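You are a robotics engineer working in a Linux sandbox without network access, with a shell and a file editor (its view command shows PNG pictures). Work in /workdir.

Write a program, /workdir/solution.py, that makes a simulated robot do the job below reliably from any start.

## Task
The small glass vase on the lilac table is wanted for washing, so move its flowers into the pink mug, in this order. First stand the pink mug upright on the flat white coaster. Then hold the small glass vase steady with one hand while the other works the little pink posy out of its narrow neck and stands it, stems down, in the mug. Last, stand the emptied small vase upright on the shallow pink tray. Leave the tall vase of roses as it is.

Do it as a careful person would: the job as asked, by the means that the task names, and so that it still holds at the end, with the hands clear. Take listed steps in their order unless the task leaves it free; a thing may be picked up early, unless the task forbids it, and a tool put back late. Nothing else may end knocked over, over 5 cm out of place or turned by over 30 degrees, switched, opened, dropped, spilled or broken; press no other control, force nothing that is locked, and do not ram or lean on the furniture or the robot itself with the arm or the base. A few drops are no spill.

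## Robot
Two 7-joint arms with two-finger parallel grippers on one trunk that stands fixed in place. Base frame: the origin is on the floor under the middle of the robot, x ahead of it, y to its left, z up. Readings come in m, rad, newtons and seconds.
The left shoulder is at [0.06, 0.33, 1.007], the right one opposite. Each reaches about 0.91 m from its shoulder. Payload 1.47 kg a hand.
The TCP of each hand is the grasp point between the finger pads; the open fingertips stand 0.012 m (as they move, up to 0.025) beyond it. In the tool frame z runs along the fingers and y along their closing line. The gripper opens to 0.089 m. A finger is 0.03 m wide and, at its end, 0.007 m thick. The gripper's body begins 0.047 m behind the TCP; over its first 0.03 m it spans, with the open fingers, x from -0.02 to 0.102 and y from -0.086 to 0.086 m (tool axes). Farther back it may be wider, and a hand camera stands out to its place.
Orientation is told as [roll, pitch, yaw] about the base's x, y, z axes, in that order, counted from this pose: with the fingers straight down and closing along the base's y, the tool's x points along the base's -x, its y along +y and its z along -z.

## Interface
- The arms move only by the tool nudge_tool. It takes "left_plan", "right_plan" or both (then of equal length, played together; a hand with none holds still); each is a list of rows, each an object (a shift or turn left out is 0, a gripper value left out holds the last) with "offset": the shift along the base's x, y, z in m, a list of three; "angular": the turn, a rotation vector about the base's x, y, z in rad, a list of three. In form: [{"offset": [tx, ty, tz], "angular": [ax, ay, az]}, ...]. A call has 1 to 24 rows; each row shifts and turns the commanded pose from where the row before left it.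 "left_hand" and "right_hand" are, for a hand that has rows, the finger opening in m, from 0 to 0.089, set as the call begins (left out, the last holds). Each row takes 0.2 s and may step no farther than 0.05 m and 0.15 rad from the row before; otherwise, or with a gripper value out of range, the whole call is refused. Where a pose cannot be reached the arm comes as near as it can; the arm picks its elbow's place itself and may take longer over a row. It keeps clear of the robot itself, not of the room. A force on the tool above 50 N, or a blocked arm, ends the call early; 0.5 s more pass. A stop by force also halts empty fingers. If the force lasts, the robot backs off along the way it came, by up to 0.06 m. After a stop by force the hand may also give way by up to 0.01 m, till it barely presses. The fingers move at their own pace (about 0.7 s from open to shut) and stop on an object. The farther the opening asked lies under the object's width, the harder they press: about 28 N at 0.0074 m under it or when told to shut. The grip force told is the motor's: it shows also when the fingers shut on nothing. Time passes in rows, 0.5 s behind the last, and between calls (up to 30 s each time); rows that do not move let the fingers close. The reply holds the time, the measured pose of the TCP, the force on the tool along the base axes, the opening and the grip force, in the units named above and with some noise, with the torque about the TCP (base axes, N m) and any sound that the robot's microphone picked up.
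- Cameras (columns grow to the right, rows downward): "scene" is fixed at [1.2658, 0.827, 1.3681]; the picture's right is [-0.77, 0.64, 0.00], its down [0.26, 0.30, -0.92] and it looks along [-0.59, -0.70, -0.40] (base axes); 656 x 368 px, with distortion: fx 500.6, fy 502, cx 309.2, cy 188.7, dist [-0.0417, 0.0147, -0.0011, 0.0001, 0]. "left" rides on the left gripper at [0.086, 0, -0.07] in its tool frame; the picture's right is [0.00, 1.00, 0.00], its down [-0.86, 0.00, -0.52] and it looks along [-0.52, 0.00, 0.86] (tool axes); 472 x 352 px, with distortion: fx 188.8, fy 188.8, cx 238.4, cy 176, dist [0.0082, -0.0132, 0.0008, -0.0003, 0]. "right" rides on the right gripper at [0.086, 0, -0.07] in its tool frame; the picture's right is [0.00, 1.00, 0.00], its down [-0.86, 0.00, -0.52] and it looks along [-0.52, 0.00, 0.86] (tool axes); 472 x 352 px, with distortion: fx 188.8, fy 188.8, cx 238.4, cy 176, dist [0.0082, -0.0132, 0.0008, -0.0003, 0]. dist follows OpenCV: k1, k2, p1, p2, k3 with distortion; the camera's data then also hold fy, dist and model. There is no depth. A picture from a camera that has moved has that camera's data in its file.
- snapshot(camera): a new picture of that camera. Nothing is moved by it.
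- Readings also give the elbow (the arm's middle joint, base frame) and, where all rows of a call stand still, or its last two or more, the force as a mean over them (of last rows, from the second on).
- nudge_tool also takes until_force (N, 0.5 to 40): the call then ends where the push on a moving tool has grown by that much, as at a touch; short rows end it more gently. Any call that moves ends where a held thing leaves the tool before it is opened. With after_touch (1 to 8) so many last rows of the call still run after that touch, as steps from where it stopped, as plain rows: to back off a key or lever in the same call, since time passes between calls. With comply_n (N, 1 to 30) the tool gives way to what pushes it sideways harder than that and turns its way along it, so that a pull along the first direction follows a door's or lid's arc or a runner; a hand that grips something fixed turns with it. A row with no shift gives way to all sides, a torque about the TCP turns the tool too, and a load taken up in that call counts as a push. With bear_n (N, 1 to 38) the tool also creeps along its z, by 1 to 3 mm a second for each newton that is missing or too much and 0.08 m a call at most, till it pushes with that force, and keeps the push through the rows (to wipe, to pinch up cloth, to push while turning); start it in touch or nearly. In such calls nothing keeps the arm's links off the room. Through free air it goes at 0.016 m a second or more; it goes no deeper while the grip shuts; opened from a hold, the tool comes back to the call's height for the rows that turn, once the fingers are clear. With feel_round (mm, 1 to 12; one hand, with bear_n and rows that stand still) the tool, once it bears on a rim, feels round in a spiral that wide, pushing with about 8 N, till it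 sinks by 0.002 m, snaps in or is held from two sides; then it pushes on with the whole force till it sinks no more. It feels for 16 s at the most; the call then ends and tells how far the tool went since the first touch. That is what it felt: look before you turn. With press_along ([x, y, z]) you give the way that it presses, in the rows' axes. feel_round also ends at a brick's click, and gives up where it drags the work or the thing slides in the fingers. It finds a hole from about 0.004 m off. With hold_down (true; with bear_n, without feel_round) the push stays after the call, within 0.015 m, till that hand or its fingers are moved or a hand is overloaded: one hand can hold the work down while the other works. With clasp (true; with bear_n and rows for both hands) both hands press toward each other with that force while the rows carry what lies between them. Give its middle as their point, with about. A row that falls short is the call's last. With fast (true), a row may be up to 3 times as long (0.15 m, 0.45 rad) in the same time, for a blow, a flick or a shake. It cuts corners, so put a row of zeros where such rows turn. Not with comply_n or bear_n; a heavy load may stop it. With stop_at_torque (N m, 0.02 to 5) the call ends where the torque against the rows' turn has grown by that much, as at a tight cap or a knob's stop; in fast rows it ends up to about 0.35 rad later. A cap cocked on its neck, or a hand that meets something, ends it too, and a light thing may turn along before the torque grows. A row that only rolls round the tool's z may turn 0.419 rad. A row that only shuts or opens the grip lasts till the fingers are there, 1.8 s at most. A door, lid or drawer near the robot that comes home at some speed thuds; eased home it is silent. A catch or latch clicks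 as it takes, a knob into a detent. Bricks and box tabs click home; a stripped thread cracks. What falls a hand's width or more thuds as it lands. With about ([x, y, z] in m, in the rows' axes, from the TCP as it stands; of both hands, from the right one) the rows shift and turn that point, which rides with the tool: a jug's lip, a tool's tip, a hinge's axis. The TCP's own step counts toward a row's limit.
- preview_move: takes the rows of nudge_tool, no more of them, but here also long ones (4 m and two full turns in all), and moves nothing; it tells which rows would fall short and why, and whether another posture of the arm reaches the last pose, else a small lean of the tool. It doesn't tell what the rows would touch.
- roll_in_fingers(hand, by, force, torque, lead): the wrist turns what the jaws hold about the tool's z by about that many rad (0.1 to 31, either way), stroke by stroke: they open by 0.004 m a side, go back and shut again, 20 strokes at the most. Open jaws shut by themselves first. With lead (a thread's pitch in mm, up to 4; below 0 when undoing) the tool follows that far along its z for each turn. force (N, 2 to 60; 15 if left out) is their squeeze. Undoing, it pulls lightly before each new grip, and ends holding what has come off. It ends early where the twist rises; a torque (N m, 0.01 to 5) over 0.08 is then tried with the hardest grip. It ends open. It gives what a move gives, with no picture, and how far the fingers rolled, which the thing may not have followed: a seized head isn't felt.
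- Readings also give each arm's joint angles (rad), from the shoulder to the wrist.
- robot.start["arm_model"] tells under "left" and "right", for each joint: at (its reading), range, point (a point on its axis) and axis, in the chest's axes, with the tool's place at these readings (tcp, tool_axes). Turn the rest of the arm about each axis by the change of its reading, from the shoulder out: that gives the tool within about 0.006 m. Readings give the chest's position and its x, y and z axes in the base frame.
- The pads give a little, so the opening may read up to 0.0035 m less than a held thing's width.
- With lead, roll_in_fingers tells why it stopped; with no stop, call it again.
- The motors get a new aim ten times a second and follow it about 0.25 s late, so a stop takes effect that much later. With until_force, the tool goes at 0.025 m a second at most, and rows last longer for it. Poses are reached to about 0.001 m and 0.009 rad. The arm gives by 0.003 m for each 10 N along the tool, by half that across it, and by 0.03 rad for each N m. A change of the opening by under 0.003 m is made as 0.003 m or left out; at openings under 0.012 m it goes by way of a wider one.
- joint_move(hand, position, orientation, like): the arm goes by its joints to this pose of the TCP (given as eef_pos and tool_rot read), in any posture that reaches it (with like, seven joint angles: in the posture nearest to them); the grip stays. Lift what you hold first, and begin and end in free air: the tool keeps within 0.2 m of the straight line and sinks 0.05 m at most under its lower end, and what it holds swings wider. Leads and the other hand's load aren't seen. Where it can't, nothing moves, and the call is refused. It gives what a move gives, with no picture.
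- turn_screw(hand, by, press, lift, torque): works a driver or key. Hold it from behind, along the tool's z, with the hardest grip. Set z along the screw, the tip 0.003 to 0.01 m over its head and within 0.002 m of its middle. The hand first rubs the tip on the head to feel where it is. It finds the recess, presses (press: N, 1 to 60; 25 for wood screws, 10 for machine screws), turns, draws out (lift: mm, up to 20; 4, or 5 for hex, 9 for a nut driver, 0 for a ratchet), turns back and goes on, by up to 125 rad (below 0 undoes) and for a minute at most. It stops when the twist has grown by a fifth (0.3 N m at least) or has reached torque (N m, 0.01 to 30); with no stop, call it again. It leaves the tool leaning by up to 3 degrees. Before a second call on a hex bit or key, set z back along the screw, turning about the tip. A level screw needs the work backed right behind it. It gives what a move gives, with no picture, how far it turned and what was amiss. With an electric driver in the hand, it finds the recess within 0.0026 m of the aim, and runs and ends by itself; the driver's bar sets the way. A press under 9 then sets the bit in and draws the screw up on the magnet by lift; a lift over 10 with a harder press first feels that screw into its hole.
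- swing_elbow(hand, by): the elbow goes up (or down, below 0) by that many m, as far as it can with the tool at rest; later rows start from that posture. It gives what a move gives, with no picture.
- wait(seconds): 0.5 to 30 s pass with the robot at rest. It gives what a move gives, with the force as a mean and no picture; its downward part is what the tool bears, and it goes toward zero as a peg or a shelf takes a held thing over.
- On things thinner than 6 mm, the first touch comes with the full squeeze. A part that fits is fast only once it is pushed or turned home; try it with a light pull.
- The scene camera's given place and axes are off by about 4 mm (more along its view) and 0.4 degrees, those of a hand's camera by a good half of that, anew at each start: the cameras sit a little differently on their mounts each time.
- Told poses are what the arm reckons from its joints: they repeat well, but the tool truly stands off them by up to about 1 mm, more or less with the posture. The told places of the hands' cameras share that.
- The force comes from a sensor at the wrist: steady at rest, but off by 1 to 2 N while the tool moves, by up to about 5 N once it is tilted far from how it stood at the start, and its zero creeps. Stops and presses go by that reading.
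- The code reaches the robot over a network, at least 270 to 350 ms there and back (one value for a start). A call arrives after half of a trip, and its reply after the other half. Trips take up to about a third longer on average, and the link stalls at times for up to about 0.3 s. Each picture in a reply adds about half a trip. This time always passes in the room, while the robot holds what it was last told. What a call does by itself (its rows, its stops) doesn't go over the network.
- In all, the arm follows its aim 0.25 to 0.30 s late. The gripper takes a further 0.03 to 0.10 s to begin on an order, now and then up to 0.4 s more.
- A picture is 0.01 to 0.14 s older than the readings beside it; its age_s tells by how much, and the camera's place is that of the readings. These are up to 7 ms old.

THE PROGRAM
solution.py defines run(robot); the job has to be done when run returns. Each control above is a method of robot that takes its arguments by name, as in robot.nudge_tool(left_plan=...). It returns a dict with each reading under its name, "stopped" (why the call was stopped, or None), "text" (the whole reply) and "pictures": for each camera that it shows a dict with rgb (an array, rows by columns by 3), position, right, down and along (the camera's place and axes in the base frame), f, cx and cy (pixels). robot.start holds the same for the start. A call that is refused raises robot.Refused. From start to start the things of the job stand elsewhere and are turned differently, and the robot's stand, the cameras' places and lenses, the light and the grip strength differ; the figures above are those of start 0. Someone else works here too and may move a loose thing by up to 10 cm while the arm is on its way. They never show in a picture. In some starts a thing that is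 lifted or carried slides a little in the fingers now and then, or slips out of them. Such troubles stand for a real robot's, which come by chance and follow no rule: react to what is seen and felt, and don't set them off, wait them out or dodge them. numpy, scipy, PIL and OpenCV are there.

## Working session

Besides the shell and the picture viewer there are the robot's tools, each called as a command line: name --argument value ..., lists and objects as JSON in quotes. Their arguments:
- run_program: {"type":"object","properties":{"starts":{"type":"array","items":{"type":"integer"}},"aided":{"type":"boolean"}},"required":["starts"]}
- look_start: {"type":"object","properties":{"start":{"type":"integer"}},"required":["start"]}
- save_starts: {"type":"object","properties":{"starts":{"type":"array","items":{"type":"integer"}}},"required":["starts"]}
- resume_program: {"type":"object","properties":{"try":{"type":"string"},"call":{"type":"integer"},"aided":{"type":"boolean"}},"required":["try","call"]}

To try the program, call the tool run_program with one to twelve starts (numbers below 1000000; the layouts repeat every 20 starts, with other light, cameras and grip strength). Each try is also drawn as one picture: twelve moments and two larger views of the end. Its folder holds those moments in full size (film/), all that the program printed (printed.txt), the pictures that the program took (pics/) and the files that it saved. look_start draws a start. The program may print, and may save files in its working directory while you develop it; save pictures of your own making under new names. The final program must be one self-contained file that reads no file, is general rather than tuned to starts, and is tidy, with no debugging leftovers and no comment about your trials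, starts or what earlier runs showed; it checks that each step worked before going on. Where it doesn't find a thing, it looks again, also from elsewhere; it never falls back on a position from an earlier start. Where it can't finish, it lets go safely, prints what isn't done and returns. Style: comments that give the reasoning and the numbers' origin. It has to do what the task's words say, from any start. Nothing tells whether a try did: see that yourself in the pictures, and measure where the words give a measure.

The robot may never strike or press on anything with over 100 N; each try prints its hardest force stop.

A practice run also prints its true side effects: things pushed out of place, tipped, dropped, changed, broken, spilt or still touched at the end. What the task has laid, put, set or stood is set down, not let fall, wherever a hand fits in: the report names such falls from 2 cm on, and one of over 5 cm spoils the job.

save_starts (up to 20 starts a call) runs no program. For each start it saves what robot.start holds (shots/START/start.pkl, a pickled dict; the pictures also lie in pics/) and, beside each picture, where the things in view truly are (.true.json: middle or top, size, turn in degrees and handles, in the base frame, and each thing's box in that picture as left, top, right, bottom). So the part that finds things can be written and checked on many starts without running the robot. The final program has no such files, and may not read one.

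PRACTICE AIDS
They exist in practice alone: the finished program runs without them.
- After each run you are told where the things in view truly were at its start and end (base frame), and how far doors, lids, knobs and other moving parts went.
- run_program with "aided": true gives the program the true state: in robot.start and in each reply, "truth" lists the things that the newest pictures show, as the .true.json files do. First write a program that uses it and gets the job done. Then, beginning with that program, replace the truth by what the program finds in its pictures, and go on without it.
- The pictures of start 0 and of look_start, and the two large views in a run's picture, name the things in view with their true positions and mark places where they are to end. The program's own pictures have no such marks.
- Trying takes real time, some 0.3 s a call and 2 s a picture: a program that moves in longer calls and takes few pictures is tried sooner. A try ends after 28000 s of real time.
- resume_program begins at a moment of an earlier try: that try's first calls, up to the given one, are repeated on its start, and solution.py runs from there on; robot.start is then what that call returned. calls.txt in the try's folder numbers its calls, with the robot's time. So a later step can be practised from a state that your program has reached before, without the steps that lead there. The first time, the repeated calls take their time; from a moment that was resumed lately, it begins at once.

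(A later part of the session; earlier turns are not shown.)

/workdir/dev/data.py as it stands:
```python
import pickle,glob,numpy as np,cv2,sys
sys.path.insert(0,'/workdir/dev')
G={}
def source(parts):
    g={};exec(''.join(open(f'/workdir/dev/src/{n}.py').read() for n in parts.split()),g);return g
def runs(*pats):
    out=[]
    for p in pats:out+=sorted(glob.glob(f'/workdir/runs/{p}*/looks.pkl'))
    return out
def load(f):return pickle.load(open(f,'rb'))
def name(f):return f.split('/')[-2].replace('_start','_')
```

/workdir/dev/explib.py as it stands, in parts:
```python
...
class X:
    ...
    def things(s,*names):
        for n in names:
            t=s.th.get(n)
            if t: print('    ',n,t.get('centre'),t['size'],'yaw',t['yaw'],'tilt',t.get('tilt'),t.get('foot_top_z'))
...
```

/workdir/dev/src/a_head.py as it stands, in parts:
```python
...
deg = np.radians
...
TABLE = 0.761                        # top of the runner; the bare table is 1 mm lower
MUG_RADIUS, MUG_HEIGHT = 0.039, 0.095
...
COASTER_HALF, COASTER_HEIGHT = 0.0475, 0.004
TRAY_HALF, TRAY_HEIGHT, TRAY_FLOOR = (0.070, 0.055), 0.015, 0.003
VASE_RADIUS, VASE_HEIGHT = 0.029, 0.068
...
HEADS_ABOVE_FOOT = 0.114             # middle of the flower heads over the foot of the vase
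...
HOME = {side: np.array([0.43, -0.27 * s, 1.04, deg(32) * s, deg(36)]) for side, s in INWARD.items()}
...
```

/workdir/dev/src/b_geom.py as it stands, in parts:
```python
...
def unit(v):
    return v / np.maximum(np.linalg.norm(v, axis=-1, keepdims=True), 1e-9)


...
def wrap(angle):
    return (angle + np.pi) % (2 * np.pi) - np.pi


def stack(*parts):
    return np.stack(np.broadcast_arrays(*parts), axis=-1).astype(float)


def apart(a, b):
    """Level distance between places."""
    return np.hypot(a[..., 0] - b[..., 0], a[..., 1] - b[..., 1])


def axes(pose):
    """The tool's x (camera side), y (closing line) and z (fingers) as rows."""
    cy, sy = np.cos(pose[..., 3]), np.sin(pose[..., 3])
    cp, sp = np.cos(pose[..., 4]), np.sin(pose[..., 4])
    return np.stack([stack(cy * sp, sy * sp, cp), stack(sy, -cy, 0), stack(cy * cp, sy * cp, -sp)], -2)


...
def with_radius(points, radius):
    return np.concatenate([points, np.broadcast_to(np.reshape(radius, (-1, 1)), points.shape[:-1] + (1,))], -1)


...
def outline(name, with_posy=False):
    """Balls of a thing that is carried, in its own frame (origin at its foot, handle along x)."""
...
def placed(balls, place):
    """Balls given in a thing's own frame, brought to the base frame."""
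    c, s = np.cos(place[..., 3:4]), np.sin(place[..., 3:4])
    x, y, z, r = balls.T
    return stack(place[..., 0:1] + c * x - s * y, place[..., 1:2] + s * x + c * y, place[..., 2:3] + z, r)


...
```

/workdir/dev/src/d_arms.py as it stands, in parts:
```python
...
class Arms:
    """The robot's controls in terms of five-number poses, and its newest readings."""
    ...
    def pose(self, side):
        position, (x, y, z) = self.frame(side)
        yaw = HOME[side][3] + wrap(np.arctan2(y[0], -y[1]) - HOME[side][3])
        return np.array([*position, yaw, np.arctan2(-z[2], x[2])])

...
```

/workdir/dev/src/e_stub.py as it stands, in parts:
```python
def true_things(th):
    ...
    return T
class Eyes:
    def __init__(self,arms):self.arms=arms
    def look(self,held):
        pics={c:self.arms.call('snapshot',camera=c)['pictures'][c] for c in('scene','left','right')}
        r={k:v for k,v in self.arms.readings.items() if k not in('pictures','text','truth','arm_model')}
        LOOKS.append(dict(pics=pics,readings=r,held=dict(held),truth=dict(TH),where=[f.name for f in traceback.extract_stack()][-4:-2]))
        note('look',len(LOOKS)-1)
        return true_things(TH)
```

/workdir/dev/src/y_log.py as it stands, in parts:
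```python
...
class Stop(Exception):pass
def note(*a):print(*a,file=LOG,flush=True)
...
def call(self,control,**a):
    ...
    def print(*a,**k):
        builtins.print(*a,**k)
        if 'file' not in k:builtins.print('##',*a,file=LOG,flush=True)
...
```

View /tmp/a.png

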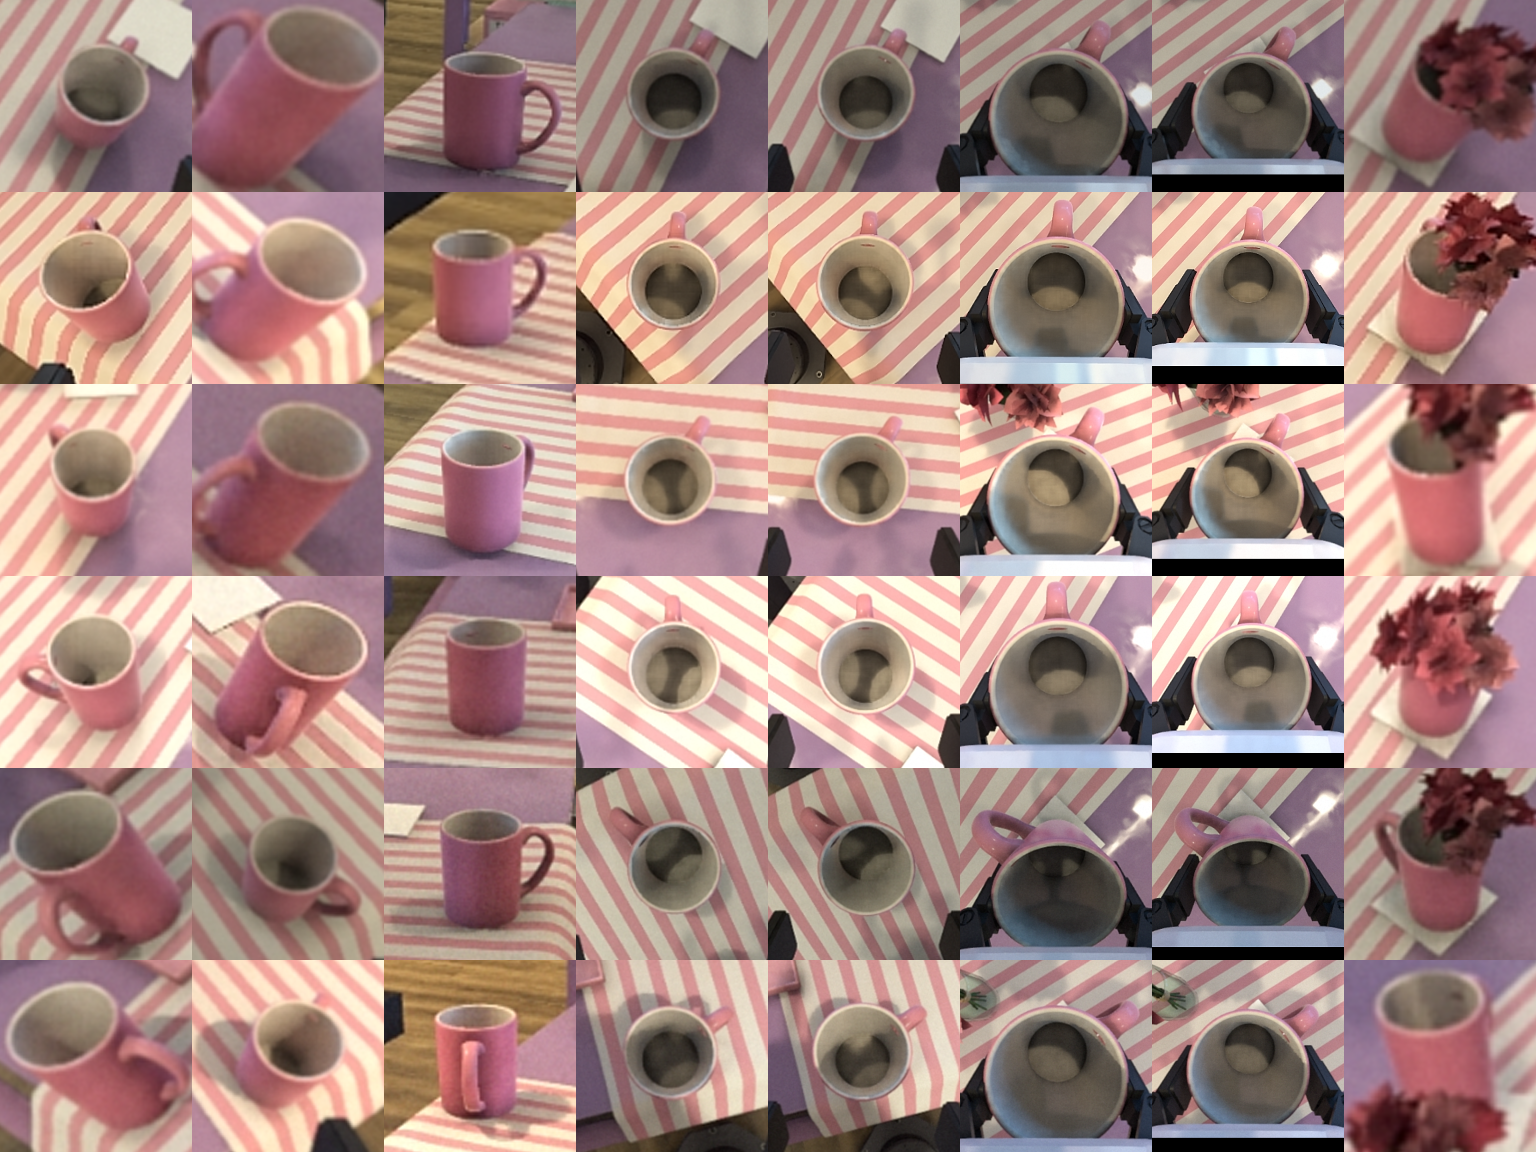

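```bash
cd /workdir/dev; cat > src/e_eyes.py <<'E'
# ---------------------------------------------------------------------------------------------
# Seeing: each thing's outline is fitted to the pictures of all three cameras at once
# ---------------------------------------------------------------------------------------------

# What the arms can reach of the table, as its middle and its half sizes.
WORK_AREA, WORK_REACH = np.array([0.71, 0.02, TABLE, 0]), (0.29, 0.46)
NEAR = 0.016         # a thing is first sought this close to where it is expected
FOUND = {"heads": 0.5, "mug": 0.55, "tray": 0.55, "coaster": 0.55, "vase": 0.3}    # share of the outline that fits
SYMMETRY = {"coaster": deg(90), "tray": deg(180)}


def ramp(value, zero_at, one_at):
    return np.clip((value - zero_at) / (one_at - zero_at), 0, 1)


class View:
    """A picture as maps of colour, with its camera and with what stands in that camera's way."""

    def __init__(self, picture, arms):
        self.picture, self.position = picture, np.array(picture["position"])
        self.axes = np.array([picture["right"], picture["down"], picture["along"]])
        self.maps = self.colour_maps(picture["rgb"])
        self.arms_depth = self.with_balls(np.full(picture["rgb"].shape[:2], np.inf, np.float32), arms)
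        self.depth = self.arms_depth

    def colour_maps(self, rgb):
        """Colours are logarithms, relative to the runner's white stripes.  As (magenta, warmth, light):
        pink stripes and tray (0.18, 0.2, -0.2), lilac table (0.2, -0.1, -0.3), mug (0.35, 0.3, -0.6),
        its lining (0, 0.15, -0.6), flower heads (0.45, 0.6, -1.2), coaster (0, -0.07, 0.1)."""
        colour = np.log(cv2.GaussianBlur(rgb.astype(np.float32), (0, 0), 0.6) + 4)
        u, v, depth = self.project(grid(WORK_AREA, (0.3, 0.3), 0.005)[:, :3])
        table = sample(colour, u, v)[(depth > 0) & (sample(np.ones_like(colour[..., 0]), u, v) == 1)]
        plain = table[np.abs(table @ [0.5, -1, 0.5]) < 0.06]
        if len(plain) > 50:
            colour -= np.median(plain[plain[:, 1] >= np.median(plain[:, 1])], axis=0)
        red, green, blue = cv2.split(colour)
        magenta, warmth, light = (red + blue) / 2 - green, red - blue, (red + green + blue) / 3
        petals = ramp(red - green - 0.4 * light, 0.85, 1.05) * ramp(magenta, 0.15, 0.25)
        return {"plain": ramp(magenta, 0.13, 0.06) * ramp(warmth, 0.45, 0.3) * ramp(light, -1.4, -1.1),
                "pink": ramp(magenta, 0.05, 0.11) * ramp(warmth, 0.0, 0.11) * (1 - petals),
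                "glaze": ramp(magenta, 0.21, 0.29) * (1 - petals),
                "petals": petals,
                "any": np.ones_like(light),
                # These count by their difference across an edge; a difference of 1 is a clear one.
                "magenta": magenta / 0.12, "green": -magenta / 0.12, "blue": blue / 0.15,
                "dim": (0.25 * green - 1.25 * red) / 0.15}     # blind to the runner's stripes

    def project(self, points):
        p = self.picture
        x, y, depth = np.moveaxis(((points - self.position) @ self.axes.T).astype(np.float32), -1, 0)
        x, y = (np.clip(c / np.maximum(depth, 0.001), -2, 2) for c in (x, y))
        k1, k2, p1, p2, k3 = map(float, p["dist"])
        r2 = np.minimum(x * x + y * y, 2.6)      # the lens model holds no farther than the corners
        k = 1 + r2 * (k1 + r2 * (k2 + r2 * k3))
        return (p["f"] * (x * k + 2 * p1 * x * y + p2 * (r2 + 2 * x * x)) + p["cx"],
                p["fy"] * (y * k + p1 * (r2 + 2 * y * y) + 2 * p2 * x * y) + p["cy"], depth)

    def with_balls(self, depths, balls):
        """A depth image with these balls drawn in."""
        u, v, depth = self.project(balls[:, :3])
        drawn = np.full_like(depths, np.inf)
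        for i in np.argsort(-depth):
            if depth[i] > balls[i, 3]:
                radius = self.picture["f"] * balls[i, 3] / depth[i]
                cv2.circle(drawn, (int(u[i]), int(v[i])), int(radius + 1.5), float(depth[i]), -1)
        return np.minimum(depths, drawn)

    def pixels(self, points):
        """Where the points fall, and whether they are in sight."""
        u, v, depth = self.project(points)
        return u, v, (depth > 0.02) & (depth < sample(self.depth, u, v, cv2.INTER_NEAREST))


def sample(image, u, v, how=cv2.INTER_LINEAR):
    rows = (-1, u.shape[-1])
    values = cv2.remap(image, u.astype(np.float32).reshape(rows), v.astype(np.float32).reshape(rows), how)
    return values.reshape(u.shape + image.shape[2:])


def grid(middle, reach, step, turns=(0.0,)):
    """Places around a middle."""
    x, y = (step * np.arange(-round(r / step), round(r / step) + 1) for r in np.broadcast_to(reach, 2))
    x, y, turn = np.meshgrid(x, y, turns)
    return (middle + stack(x, y, 0, turn)).reshape(-1, 4)


def arc(radius, height, first, last, count, rise=0.0):
    """Points of an outline, each followed by its outward direction; x points at the camera."""
    turns = deg(np.linspace(first, last, count))
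    c, s = np.cos(turns), np.sin(turns)
    return np.concatenate([stack(radius * c, radius * s, height), unit(stack(c, s, rise))], -1)


def flanks(radius, heights):
    return np.concatenate([arc(radius, height, -90, 90, 2) for height in heights])


def rectangle(half_x, half_y, height):
    along, sign = np.meshgrid(np.linspace(-0.8, 0.8, 6), (-1, 1))
    return np.concatenate([stack(sign * half_x, along * half_y, height, sign, 0, 0),
                           stack(along * half_x, sign * half_y, height, 0, sign, 0)]).reshape(-1, 6)


# Each part of an outline: its points, the colour just inside, the map that falls across it, and the
# sines of the camera's elevation from which on it is useless and up to which it is good.
FROM_ABOVE, FROM_ASIDE, ALWAYS = (0.15, 0.4), (0.93, 0.85), (-2, -1)
GLASS = [(np.concatenate([flanks(VASE_RADIUS, (0.012, 0.02, 0.028, 0.036, 0.044, 0.052)),
                          arc(0.024, 0.002, -60, 60, 5, -1)]), "any", "dim", ALWAYS)]
OUTLINES = {
    "heads": [(arc(0.046, 0, 0, 337.5, 16), "petals", "petals", ALWAYS)],
    "mug": [(arc(0.0372, MUG_HEIGHT, 0, 340, 18), "plain", "green", FROM_ABOVE),
            (np.concatenate([flanks(MUG_RADIUS, (0.012, 0.026, 0.04, 0.054, 0.068)),
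                             arc(0.037, 0.003, -60, 60, 6, -1)]), "glaze", "magenta", FROM_ASIDE)],
    "tray": [(rectangle(*TRAY_HALF, TRAY_HEIGHT * 0.6), "pink", "pink", ALWAYS)],
    "coaster": [(rectangle(COASTER_HALF, COASTER_HALF, COASTER_HEIGHT), "plain", "blue", FROM_ABOVE)],
    "vase": GLASS + [(arc(0.024, VASE_HEIGHT, 120, 240, 5, 1), "any", "dim", ALWAYS)],
    "vase with stems": GLASS + [(flanks(0.005, (0.02, 0.028, 0.047, 0.055)), "any", "dim", ALWAYS)],
}


def rate(model, views, places, margin, nearness=0):
    """How well an outline fits at each place, from 0 to 1, and how many views' worth of it is in sight.
    Colours are read at the margin's distance inside and outside of it."""
    fit, weight, in_sight = np.zeros((3, len(places)))
    for view in views:
        ray = view.position - places[:, :3] - [0, 0, OUTLINES[model][0][0][0, 2]]
        distance = np.linalg.norm(ray, axis=1)
        facing = places if model in SYMMETRY else stack(*places[:, :3].T, np.arctan2(ray[:, 1], ray[:, 0]))
        width = max(margin, 1.3 * np.median(distance) / view.picture["f"])      # at least a pixel
        for points, colour, contrast, elevations in OUTLINES[model]:
            (u, v, seen), (u_out, v_out, seen_out) = (
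                view.pixels(placed(with_radius(points[:, :3] + side * width * points[:, 3:], 0), facing)[..., :3])
                for side in (-1, 1))
            edge = np.clip(sample(view.maps[contrast], u, v) - sample(view.maps[contrast], u_out, v_out), -1, 1)
            value = edge if colour == "any" else sample(view.maps[colour], u, v) * (1 + edge) / 2
            counts = (seen & seen_out) * ramp(ray[:, 2] / distance, *elevations)[:, None]
            counts = counts / sum(len(part[0]) for part in OUTLINES[model])
            trust = distance ** -nearness
            fit += trust * (counts * value).sum(1)
            weight += trust * counts.sum(1)
            in_sight += counts.sum(1)
    # A few points that happen to fit must not count as much as a whole outline.
    return fit / np.maximum(weight, 1e-6) * in_sight / (in_sight + 0.08), in_sight


def search(model, views, middle, reach, any_turn):
    """The best place within reach of a middle, and its rating.  The three best spots of a coarse grid
    are each followed down to a millimetre, where the near cameras count most."""
    coarse = 0.005 if model.startswith("vase") else 0.01
    turns = np.arange(0, SYMMETRY[model], deg(15)) if any_turn and model in SYMMETRY else (0.0,)
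    places = grid(middle, reach, coarse, turns)
    least_margin = 0.014 if model == "heads" else 0         # the petals make a ragged outline
    ratings = np.concatenate([rate(model, views, part, max(coarse, least_margin))[0]
                              for part in np.array_split(places, 1 + len(places) // 2000)])
    results = []
    for _ in range(3 if np.max(reach) > NEAR else 1):
        place = places[np.argmax(ratings)]
        ratings[apart(places, place) < 0.03] = 0
        for step in (0.0035, 0.0012):
            around = grid(place, 2 * step, step, np.arange(-2, 3) * step / 0.05 if model in SYMMETRY else (0.0,))
            fine = rate(model, views, around, max(1.3 * step, least_margin), nearness=1.5)[0]
            place = np.average(around, axis=0, weights=np.exp((fine - fine.max()) / 0.015))
        results.append((place, rate(model, views, place[None], max(0.005, least_margin), nearness=0.5)[0][0]))
    return max(results, key=lambda result: result[1])


def bulk(things):
    """Balls that fill the things which can hide others."""
    balls = [np.zeros((0, 4))]
    if "mug" in things:
        balls.append(placed(stack(0, 0, [0.025, 0.05, 0.075], MUG_RADIUS), things["mug"]))
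    if "heads" in things:
        balls.append(placed(with_radius(arc(0.028, 0, 0, 315, 8)[:, :3], 0.028), things["heads"]))
    return np.concatenate(balls)


def handle_turn(views, mug, turns):
    """Of these turns of the mug, the one at which its handle shows best beside its body, and how well."""
    bow = deg(np.linspace(-60, 60, 7))
    handle = stack(MUG_RADIUS + 0.033 * np.cos(bow), 0, 0.052 + 0.033 * np.sin(bow), 0)
    points = placed(handle, stack(*mug[:3], turns))[..., :3]
    evidence = np.zeros(len(turns))
    for view in views:
        u, v, seen = view.pixels(points)
        body = view.with_balls(np.full_like(view.depth, np.inf), bulk({"mug": mug}))
        clear = seen & np.isinf(sample(body, u, v, cv2.INTER_NEAREST))
        evidence += (clear * (ramp(sample(view.maps["magenta"], u, v), 1.5, 2.4) - 0.3)).sum(1) / np.linalg.norm(view.position - mug[:3])
    evidence = np.convolve(np.pad(evidence, 2, "wrap"), [1, 2, 3, 2, 1], "valid") / 9
    return wrap(turns[np.argmax(evidence)]), evidence.max()


E
cat > ptest.py <<'E'
"""single-look tests with truth as prior/occluders: python3 ptest.py pats... """
from data import *
import time
g=source('a_head b_geom c_plan d_arms e_stub e_eyes');globals().update({k:v for k,v in g.items() if k not in('name','load','runs','source','__builtins__')})
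class Fake:start={}
def views_of(l):
    A=Arms(Fake);A.readings=dict(l['readings'])
    balls=np.concatenate([A.balls(s) for s in HOME])
    return {c:View(l['pics'][c],balls) for c in('left','right','scene')}
if __name__=='__main__':
  for fn in runs(*sys.argv[1:]):
    l=load(fn)[0];T=true_things(l['truth']);t0=time.process_time();V=list(views_of(l).values());out=[];found={}
    for n in('heads','mug','tray','coaster','vase'):
        for v in V:v.depth=v.with_balls(v.arms_depth,bulk(found))
        if n=='vase':p,q=search('vase with stems',V,np.r_[found['heads'][:2],TABLE,0],.035,False)
        else:p,q=search(n,V,WORK_AREA+[0,0,HEADS_ABOVE_FOOT*(n=='heads'),0],WORK_REACH,True)
        e=''
        if n=='mug':p[3],ev=handle_turn(V,p,deg(np.arange(0,360,4.)));e=' %.0f°(%.0f)'%(np.degrees(wrap(p[3]-T[n][3])),ev)
        if n in SYMMETRY:s=SYMMETRY[n];e=' %.0f°'%np.degrees((p[3]-T[n][3]+s/2)%s-s/2)
        found[n]=p;out.append('%s %.0f,%.0f%s q%.2f'%(n[:3],*(1000*(p-T[n])[:2]),e,q))
    print(name(fn),' | '.join(out),'%.1fs'%(time.process_time()-t0))
E
python3 ptest.py 023 025
```

```text
023_20 hea -4,9 q0.78 | mug 4,3 -9°(2) q0.61 | tra -3,-1 -1° q0.67 | coa 4,3 2° q0.79 | vas 0,0 q0.89 1.0s
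023_22 hea -3,9 q0.69 | mug 1,3 -2°(-1) q0.64 | tra 3,-2 -0° q0.73 | coa 7,0 0° q0.91 | vas -0,1 q0.96 0.9s
023_23 hea -7,11 q0.69 | mug 0,3 -3°(6) q0.73 | tra -1,3 -1° q0.75 | coa 1,8 1° q0.93 | vas -1,6 q0.97 0.9s
023_30 hea 1,7 q0.73 | mug 5,-2 0°(-3) q0.66 | tra 1,-4 1° q0.78 | coa 3,-0 -1° q0.91 | vas 0,1 q0.97 1.0s
023_34 hea -3,2 q0.67 | mug -3,1 1°(10) q0.66 | tra -1,1 -1° q0.76 | coa -5,1 -1° q0.96 | vas -4,2 q0.94 1.1s
025_21 hea 6,-1 q0.67 | mug 2,-2 1°(7) q0.68 | tra 0,-2 0° q0.74 | coa 2,-2 -0° q0.92 | vas 3,0 q0.96 1.1s
025_25 hea -4,9 q0.68 | mug 3,1 3°(4) q0.62 | tra 2,-0 -0° q0.74 | coa 2,-0 -2° q0.81 | vas 1,-0 q0.74 1.1s
025_26 hea 1,5 q0.73 | mug 1,2 0°(2) q0.74 | tra -1,2 -0° q0.73 | coa 1,2 1° q0.94 | vas 2,3 q0.95 1.0s
025_27 hea 6,2 q0.71 | mug 1,0 -6°(8) q0.63 | tra 3,1 0° q0.73 | coa 4,-2 -1° q0.84 | vas 3,-2 q0.91 0.9s
025_28 hea 6,5 q0.77 | mug -1,3 3°(2) q0.59 | tra -1,5 0° q0.72 | coa 3,2 -0° q0.84 | vas 2,4 q0.92 0.9s
025_29 hea -10,9 q0.72 | mug 2,1 -4°(-2) q0.58 | tra 2,-0 -0° q0.75 | coa -1,3 -1° q0.81 | vas -2,2 q0.93 1.0s
025_32 hea -9,8 q0.72 | mug 3,5 2°(-2) q0.57 | tra 3,-2 -1° q0.74 | coa 2,1 -2° q0.83 | vas -3,0 q0.93 1.0s
025_33 hea -4,14 q0.73 | mug 1,-1 -0°(6) q0.63 | tra 1,3 -1° q0.78 | coa 3,-2 -1° q0.78 | vas 2,1 q0.62 1.0s
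025_36 hea -6,10 q0.79 | mug 6,-1 -171°(1) q0.59 | tra -4,-2 -1° q0.67 | coa 1,2 -0° q0.90 | vas -3,2 q0.70 1.1s
025_38 hea 1,5 q0.73 | mug 1,4 1°(2) q0.53 | tra -2,0 -1° q0.74 | coa 3,-4 0° q0.82 | vas 0,1 q0.79 1.0s
025_40 hea -0,5 q0.70 | mug 2,-4 -1°(1) q0.68 | tra -2,-3 -0° q0.69 | coa -1,-3 2° q0.82 | vas 1,-0 q0.97 1.1s
025_43 hea -5,9 q0.72 | mug 1,0 -7°(2) q0.61 | tra -1,-3 1° q0.63 | coa 15,5 2° q0.77 | vas -1,-3 q0.94 1.0s
```

```bash
cd /workdir/dev; cat > /tmp/v.py <<'E'
import sys;sys.path.insert(0,'/workdir/dev')
from ptest import *
tiles=[]
for fn in [f for f in runs('023','025') if name(f) in('025_36','025_38','023_30','025_29')]:
    L=load(fn);row=[];row2=[]
    side='right' if abs(L[2]['readings']['right_eef_pos'][2]-1.04)>.02 else 'left'
    for i,cam in((0,'right'),(0,'left'),(0,'scene'),(2,side)):
        l=L[i];V=views_of(l)[cam];T=true_things(l['truth'])
        c=T['mug'][:3]+[0,0,.06];u,v,d=V.project(c);r=V.picture['f']*.1/d
        M=np.array([[96/r,0,96-u*96/r],[0,96/r,96-v*96/r]],float)
        rgb=V.picture['rgb'].copy();rgb[np.isfinite(V.depth)]//=2
        row.append(cv2.warpAffine(rgb,M,(192,192),flags=cv2.INTER_CUBIC))
        m=np.dstack([V.maps['glaze'],V.maps['plain'],np.clip(V.maps['magenta']*.12/.4,0,1)])
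        row.append(cv2.warpAffine((m*255).astype(np.uint8),M,(192,192),flags=cv2.INTER_LINEAR))
    tiles.append(np.hstack(row))
cv2.imwrite('/tmp/a.png',np.vstack(tiles)[...,::-1])
E
python3 /tmp/v.py
```

```text
(no output)
```

View /tmp/a.png

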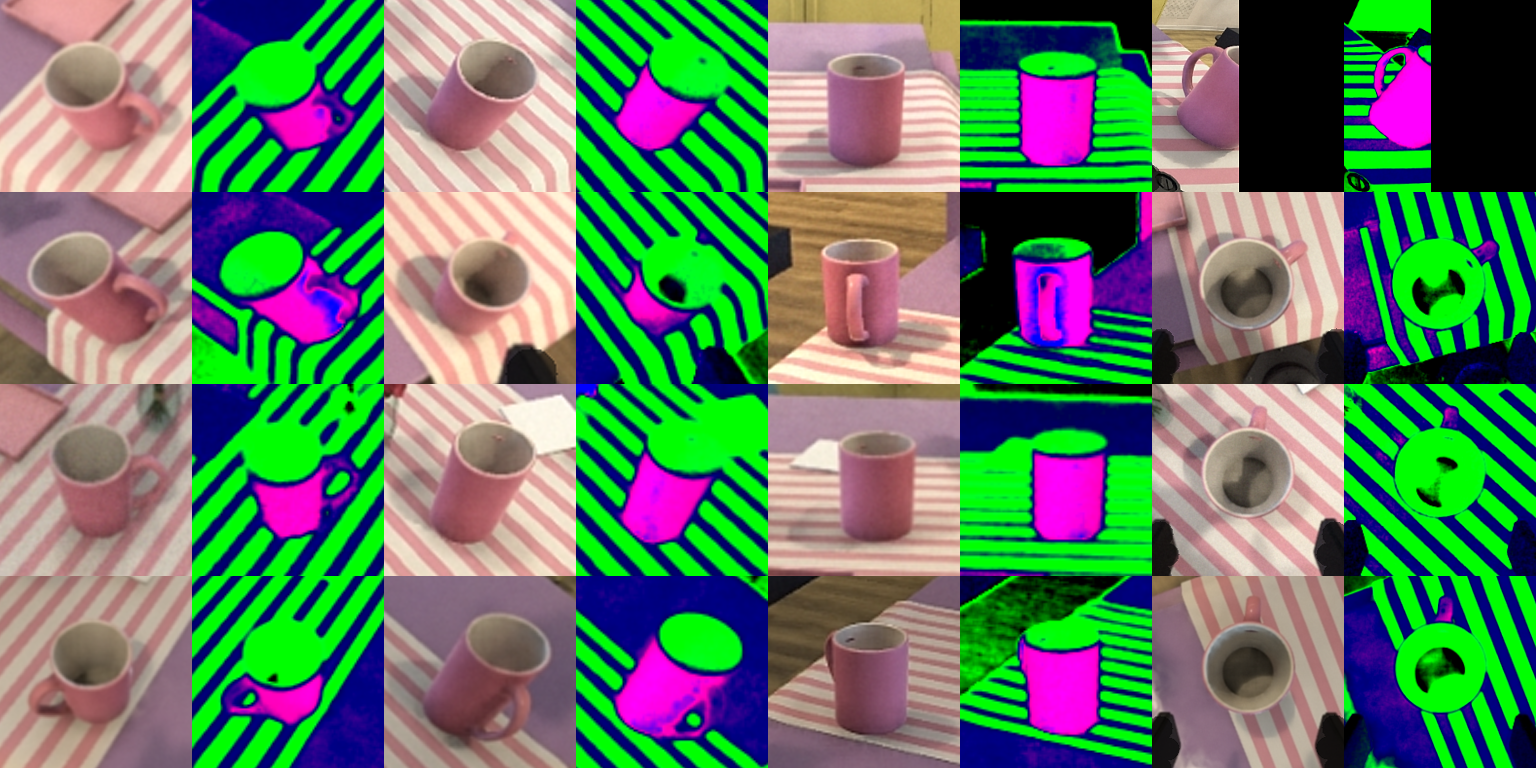

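```bash
cd /workdir/dev; python3 - <<'E'
s=open('src/e_eyes.py').read()
s=s.replace('''"glaze": ramp(magenta, 0.21, 0.29) * (1 - petals),''','''"glaze": ramp(red - green + magenta, 0.46, 0.6) * (1 - petals),
                "handle": ramp(red - green, 0.15, 0.4) * (1 - petals),''')
s=s.replace('''(ramp(sample(view.maps["magenta"], u, v), 1.5, 2.4) - 0.3)''','''(sample(view.maps["handle"], u, v) - 0.55)''')
s=s.rstrip()+'''


class Eyes:
    def __init__(self, arms):
        self.arms = arms

    def views(self):
        pictures = [self.arms.call("snapshot", camera=name)["pictures"][name] for name in ("scene", "left", "right")]
        balls = np.concatenate([self.arms.balls(side) for side in HOME])
        return [View(picture, balls) for picture in pictures]

    def look(self, expected, in_hand):
        """Where the things are.  One that is hidden is taken to be where it is expected; one that
        is in no picture although its place is in plain sight is left out."""
        views, things = self.views(), dict(expected)
        for name in FOUND:
            if name not in in_hand:
                others = bulk({other: place for other, place in things.items() if other != name})
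                for view in views:
                    view.depth = view.with_balls(view.arms_depth, others)
                place = self.find(name, views, things)
                things.pop(name, None)
                if place is not None:
                    things[name] = place
        return things

    def find(self, name, views, things):
        model, expected = name, things.get(name)
        anywhere = (WORK_AREA + [0, 0, HEADS_ABOVE_FOOT * (name == "heads"), 0], WORK_REACH)
        if name == "vase" and posy_is_in_vase(things):
            # The glass is faint, but it can only be under its flowers.
            model, anywhere = "vase with stems", (np.array([*things["heads"][:2], TABLE, 0]), 0.04)
        place, rating = None, 0
        if expected is not None:
            place, rating = search(model, views, expected, NEAR, False)
            hidden = rate(model, views, expected[None], 0.005)[1][0] < 0.2
            self.note[name] = [rating, rate(model, views, expected[None], 0.005)[1][0]]
            if hidden:
                return expected
        if rating < FOUND[name] + 0.1 or apart(place, expected) > NEAR:
            elsewhere, other_rating = search(model, views, *anywhere, True)
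            self.note[name] = self.note.get(name, []) + ['G', other_rating]
            if other_rating > rating + 0.05:
                place, rating = elsewhere, other_rating
        if rating < FOUND[name]:
            return None
        if name == "mug":
            place[3] = handle_turn(views, place, deg(np.arange(0, 360, 4.0)))[0]
        return place


def posy_is_in_vase(things):
    """So it is taken to be wherever the flowers stand and the mug is not under them."""
    return "heads" in things and ("mug" not in things or apart(things["heads"], things["mug"]) > 0.06)


'''
open('src/e_eyes.py','w').write(s)
E
cat > ptrack.py <<'E'
"""tracking over recorded looks"""
from ptest import *
class Rob:
    start={}
    def snapshot(self,camera):return {'pictures':{camera:self.l['pics'][camera]}}
def errs(n,p,T):
    e=1000*(p-T[n])[:2];a=0
    if n=='mug':a=np.degrees(wrap(p[3]-T[n][3]))
    if n in SYMMETRY:s=SYMMETRY[n];a=np.degrees((p[3]-T[n][3]+s/2)%s-s/2)
    return e,a
def track(fn):
    R=Rob();A=Arms(R);E=Eyes(A);things={};rec=[];prev={}
    for i,l in enumerate(load(fn)):
        R.l=l;A.readings=dict(l['readings']);T=true_things(l['truth']);E.note={}
        inh=set()
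        for s,n in l['held'].items():
            n={'stems':'heads'}.get(n,n);inh.add(n)
            if n=='vase' and apart(T['heads'],T['vase'])<.035 and A.pose(s)[2]>.815:inh.add('heads')
        for n in inh|set(prev):things[n]=T[n].copy()
        if 'heads' in prev and 'heads' not in inh and apart(T['heads'],T['mug'])<.06:things['heads']=T['mug']+[0,0,.118,0]
        if 'vase' in things and apart(things['vase'],T['tray'])<.03:things['vase'][2]=TABLE+.003
        prev=inh;t0=time.process_time()
        things=E.look(things,inh);dt=time.process_time()-t0
        for n in FOUND:
            if n in inh:continue
            rec.append(dict(run=name(fn),i=i,where=l['where'],held=l['held'],n=n,note=E.note.get(n),dt=dt,e=errs(n,things[n],T) if n in things else None,T=T,poses={s:A.pose(s) for s in HOME}))
    return rec
if __name__=='__main__':
    from multiprocessing import Pool
    cv2.setNumThreads(1)
    rec=sum(Pool(2).map(track,runs(*sys.argv[1:])),[]);pickle.dump(rec,open('/tmp/rec.pkl','wb'))
    print('time',np.percentile([r['dt'] for r in rec],[50,90,100]).round(2))
    for n in FOUND:
        R=[r for r in rec if r['n']==n];ok=[r for r in R if r['e']]
        print(n,len(R),'missing',len(R)-len(ok),'err',np.percentile([np.hypot(*r['e'][0]) for r in ok],[50,90,99,100]).round(1),'ang',np.percentile([abs(r['e'][1]) for r in ok],[50,90,99,100]).round(0),
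          'q',np.percentile([r['note'][0] for r in ok if r['note'][0]!='G'],[1,10,50]).round(2),'global',sum('G' in r['note'] and r['i']>0 for r in R))
    k=0
    for r in rec:
        if r['e'] is None or np.hypot(*r['e'][0])>{'heads':28}.get(r['n'],9) or abs(r['e'][1])>14:
            k+=1
            if k<45:print(r['run'],r['i'],r['where'][1][:12],list(r['held'].values()),r['n'],r['e'] and (r['e'][0].round().tolist(),round(r['e'][1])),[x if x=='G' else round(float(x),2) for x in r['note']])
    print(k,'bad')
E
OMP_NUM_THREADS=1 OPENBLAS_NUM_THREADS=1 python3 ptrack.py 025
```

```text
time [0.37 0.89 1.12]
heads 224 missing 0 err [10.7 18.  27.1 29. ] ang [0. 0. 0. 0.] q [0.58 0.66 0.73] global 23
mug 236 missing 24 err [  4.   14.9 100.  340.5] ang [  2. 108. 169. 179.] q [0.47 0.58 0.68] global 109
tray 252 missing 23 err [  4.7  29.4 530.6 694.9] ang [ 1.  7. 89. 90.] q [0.26 0.56 0.71] global 106
coaster 252 missing 0 err [240.6 382.6 654.8 691. ] ang [ 9. 34. 43. 44.] q [0.15 0.5  0.68] global 78
vase 181 missing 0 err [ 2.9  8.  16.9 18.3] ang [0. 0. 0. 0.] q [0.51 0.68 0.88] global 5
025_21 8 approach [] tray None [0.45, 1.83, 'G', 0.46]
025_21 9 approach ['vase'] tray None ['G', 0.55]
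025_21 9 approach ['vase'] coaster ([5.0, -10.0], -1) [0.71, 0.66]
025_21 10 approach ['vase'] tray ([-1.0, -43.0], 1) ['G', 0.68]
025_21 10 approach ['vase'] coaster ([5.0, -9.0], 0) [0.71, 0.66]
025_21 11 stand_posy_i ['vase', 'stems'] mug ([1.0, -2.0], 47) [0.83, 1.27]
025_21 11 stand_posy_i ['vase', 'stems'] tray ([21.0, -7.0], 78) [0.57, 0.75, 'G', 0.63]
025_21 11 stand_posy_i ['vase', 'stems'] coaster ([-217.0, 195.0], 1) [0.45, 1.33, 'G', 0.78]
025_21 12 stand_posy_i ['vase', 'stems'] tray None [0.53, 1.0, 'G', 0.54]
025_21 12 stand_posy_i ['vase', 'stems'] coaster ([-217.0, 195.0], 2) [0.78, 0.67]
025_21 13 move_posy ['vase'] coaster ([-41.0, 579.0], 13) [0.54, 1.67, 'G', 0.71]
025_21 14 deliver ['vase'] tray ([-11.0, -3.0], 2) [0.56, 1.29, 'G', 0.55]
025_21 14 deliver ['vase'] coaster ([-50.0, 689.0], 6) [0.2, 0.33, 'G', 0.68]
025_25 3 deliver ['mug'] coaster ([-241.0, 218.0], 3) [0.54, 1.54, 'G', 0.71]
025_25 4 seat_mug [] coaster ([-235.0, 217.0], 4) [0.69, 1.42]
025_25 5 seat_mug [] coaster ([-236.0, 217.0], 3) [0.69, 1.42]
025_25 6 run [] coaster ([-232.0, 215.0], 4) [0.6, 3.0, 'G', 0.57]
025_25 7 approach [] mug ([3.0, -1.0], 56) [0.73, 3.0]
025_25 7 approach [] coaster ([-224.0, 213.0], 3) [0.65, 2.71]
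025_25 8 approach [] tray None [0.48, 1.62, 'G', 0.5]
025_25 8 approach [] coaster ([173.0, 336.0], 5) [0.52, 2.5, 'G', 0.61]
025_25 9 approach ['vase'] mug ([-14.0, 19.0], 48) [0.73, 1.0, 'G', 0.75]
025_25 9 approach ['vase'] tray ([-8.0, 7.0], -5) ['G', 0.63]
025_25 9 approach ['vase'] coaster ([-240.0, 301.0], -1) [0.41, 1.58, 'G', 0.81]
025_25 10 approach ['vase'] mug ([-15.0, 20.0], 103) [0.74, 1.0]
025_25 10 approach ['vase'] tray ([-1.0, -39.0], 0) [0.56, 1.0, 'G', 0.63]
025_25 10 approach ['vase'] coaster ([-246.0, 302.0], -6) [0.72, 0.33]
025_25 11 stand_posy_i ['vase', 'stems'] mug None [0.51, 1.47, 'G', 0.51]
025_25 11 stand_posy_i ['vase', 'stems'] tray ([23.0, 6.0], 86) [0.29, 0.67, 'G', 0.65]
025_25 11 stand_posy_i ['vase', 'stems'] coaster ([-239.0, 188.0], 0) [0.59, 0.29, 'G', 0.82]
025_25 12 stand_posy_i ['vase', 'stems'] mug ([19.0, 340.0], 159) ['G', 0.58]
025_25 12 stand_posy_i ['vase', 'stems'] coaster ([-261.0, 186.0], 2) [0.72, 0.42, 'G', 0.75]
025_25 13 move_posy ['vase'] coaster ([-15.0, 614.0], 20) [0.57, 2.0, 'G', 0.76]
025_25 14 deliver ['vase'] mug ([6.0, -1.0], -84) [0.72, 1.38]
025_25 14 deliver ['vase'] tray None [0.53, 2.0, 'G', 0.53]
025_25 14 deliver ['vase'] coaster ([-226.0, 33.0], 3) [0.18, 1.58, 'G', 0.6]
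025_25 15 run [] mug ([6.0, -1.0], -84) [0.62, 1.82, 'G', 0.63]
025_26 4 seat_mug [] coaster ([-281.0, 140.0], -34) [0.46, 1.54, 'G', 0.65]
025_26 5 seat_mug [] coaster ([-282.0, 143.0], -34) [0.65, 2.0]
025_26 6 seat_mug [] coaster ([-283.0, 140.0], -34) [0.65, 2.0]
025_26 7 seat_mug [] coaster ([-283.0, 140.0], -34) [0.65, 2.0]
025_26 7 seat_mug [] vase ([-9.0, 3.0], 0) [0.63, 1.28]
025_26 8 run [] coaster ([-282.0, 135.0], -35) [0.68, 3.0]
025_26 9 approach [] mug ([2.0, 2.0], 25) [0.82, 2.68]
376 bad
```

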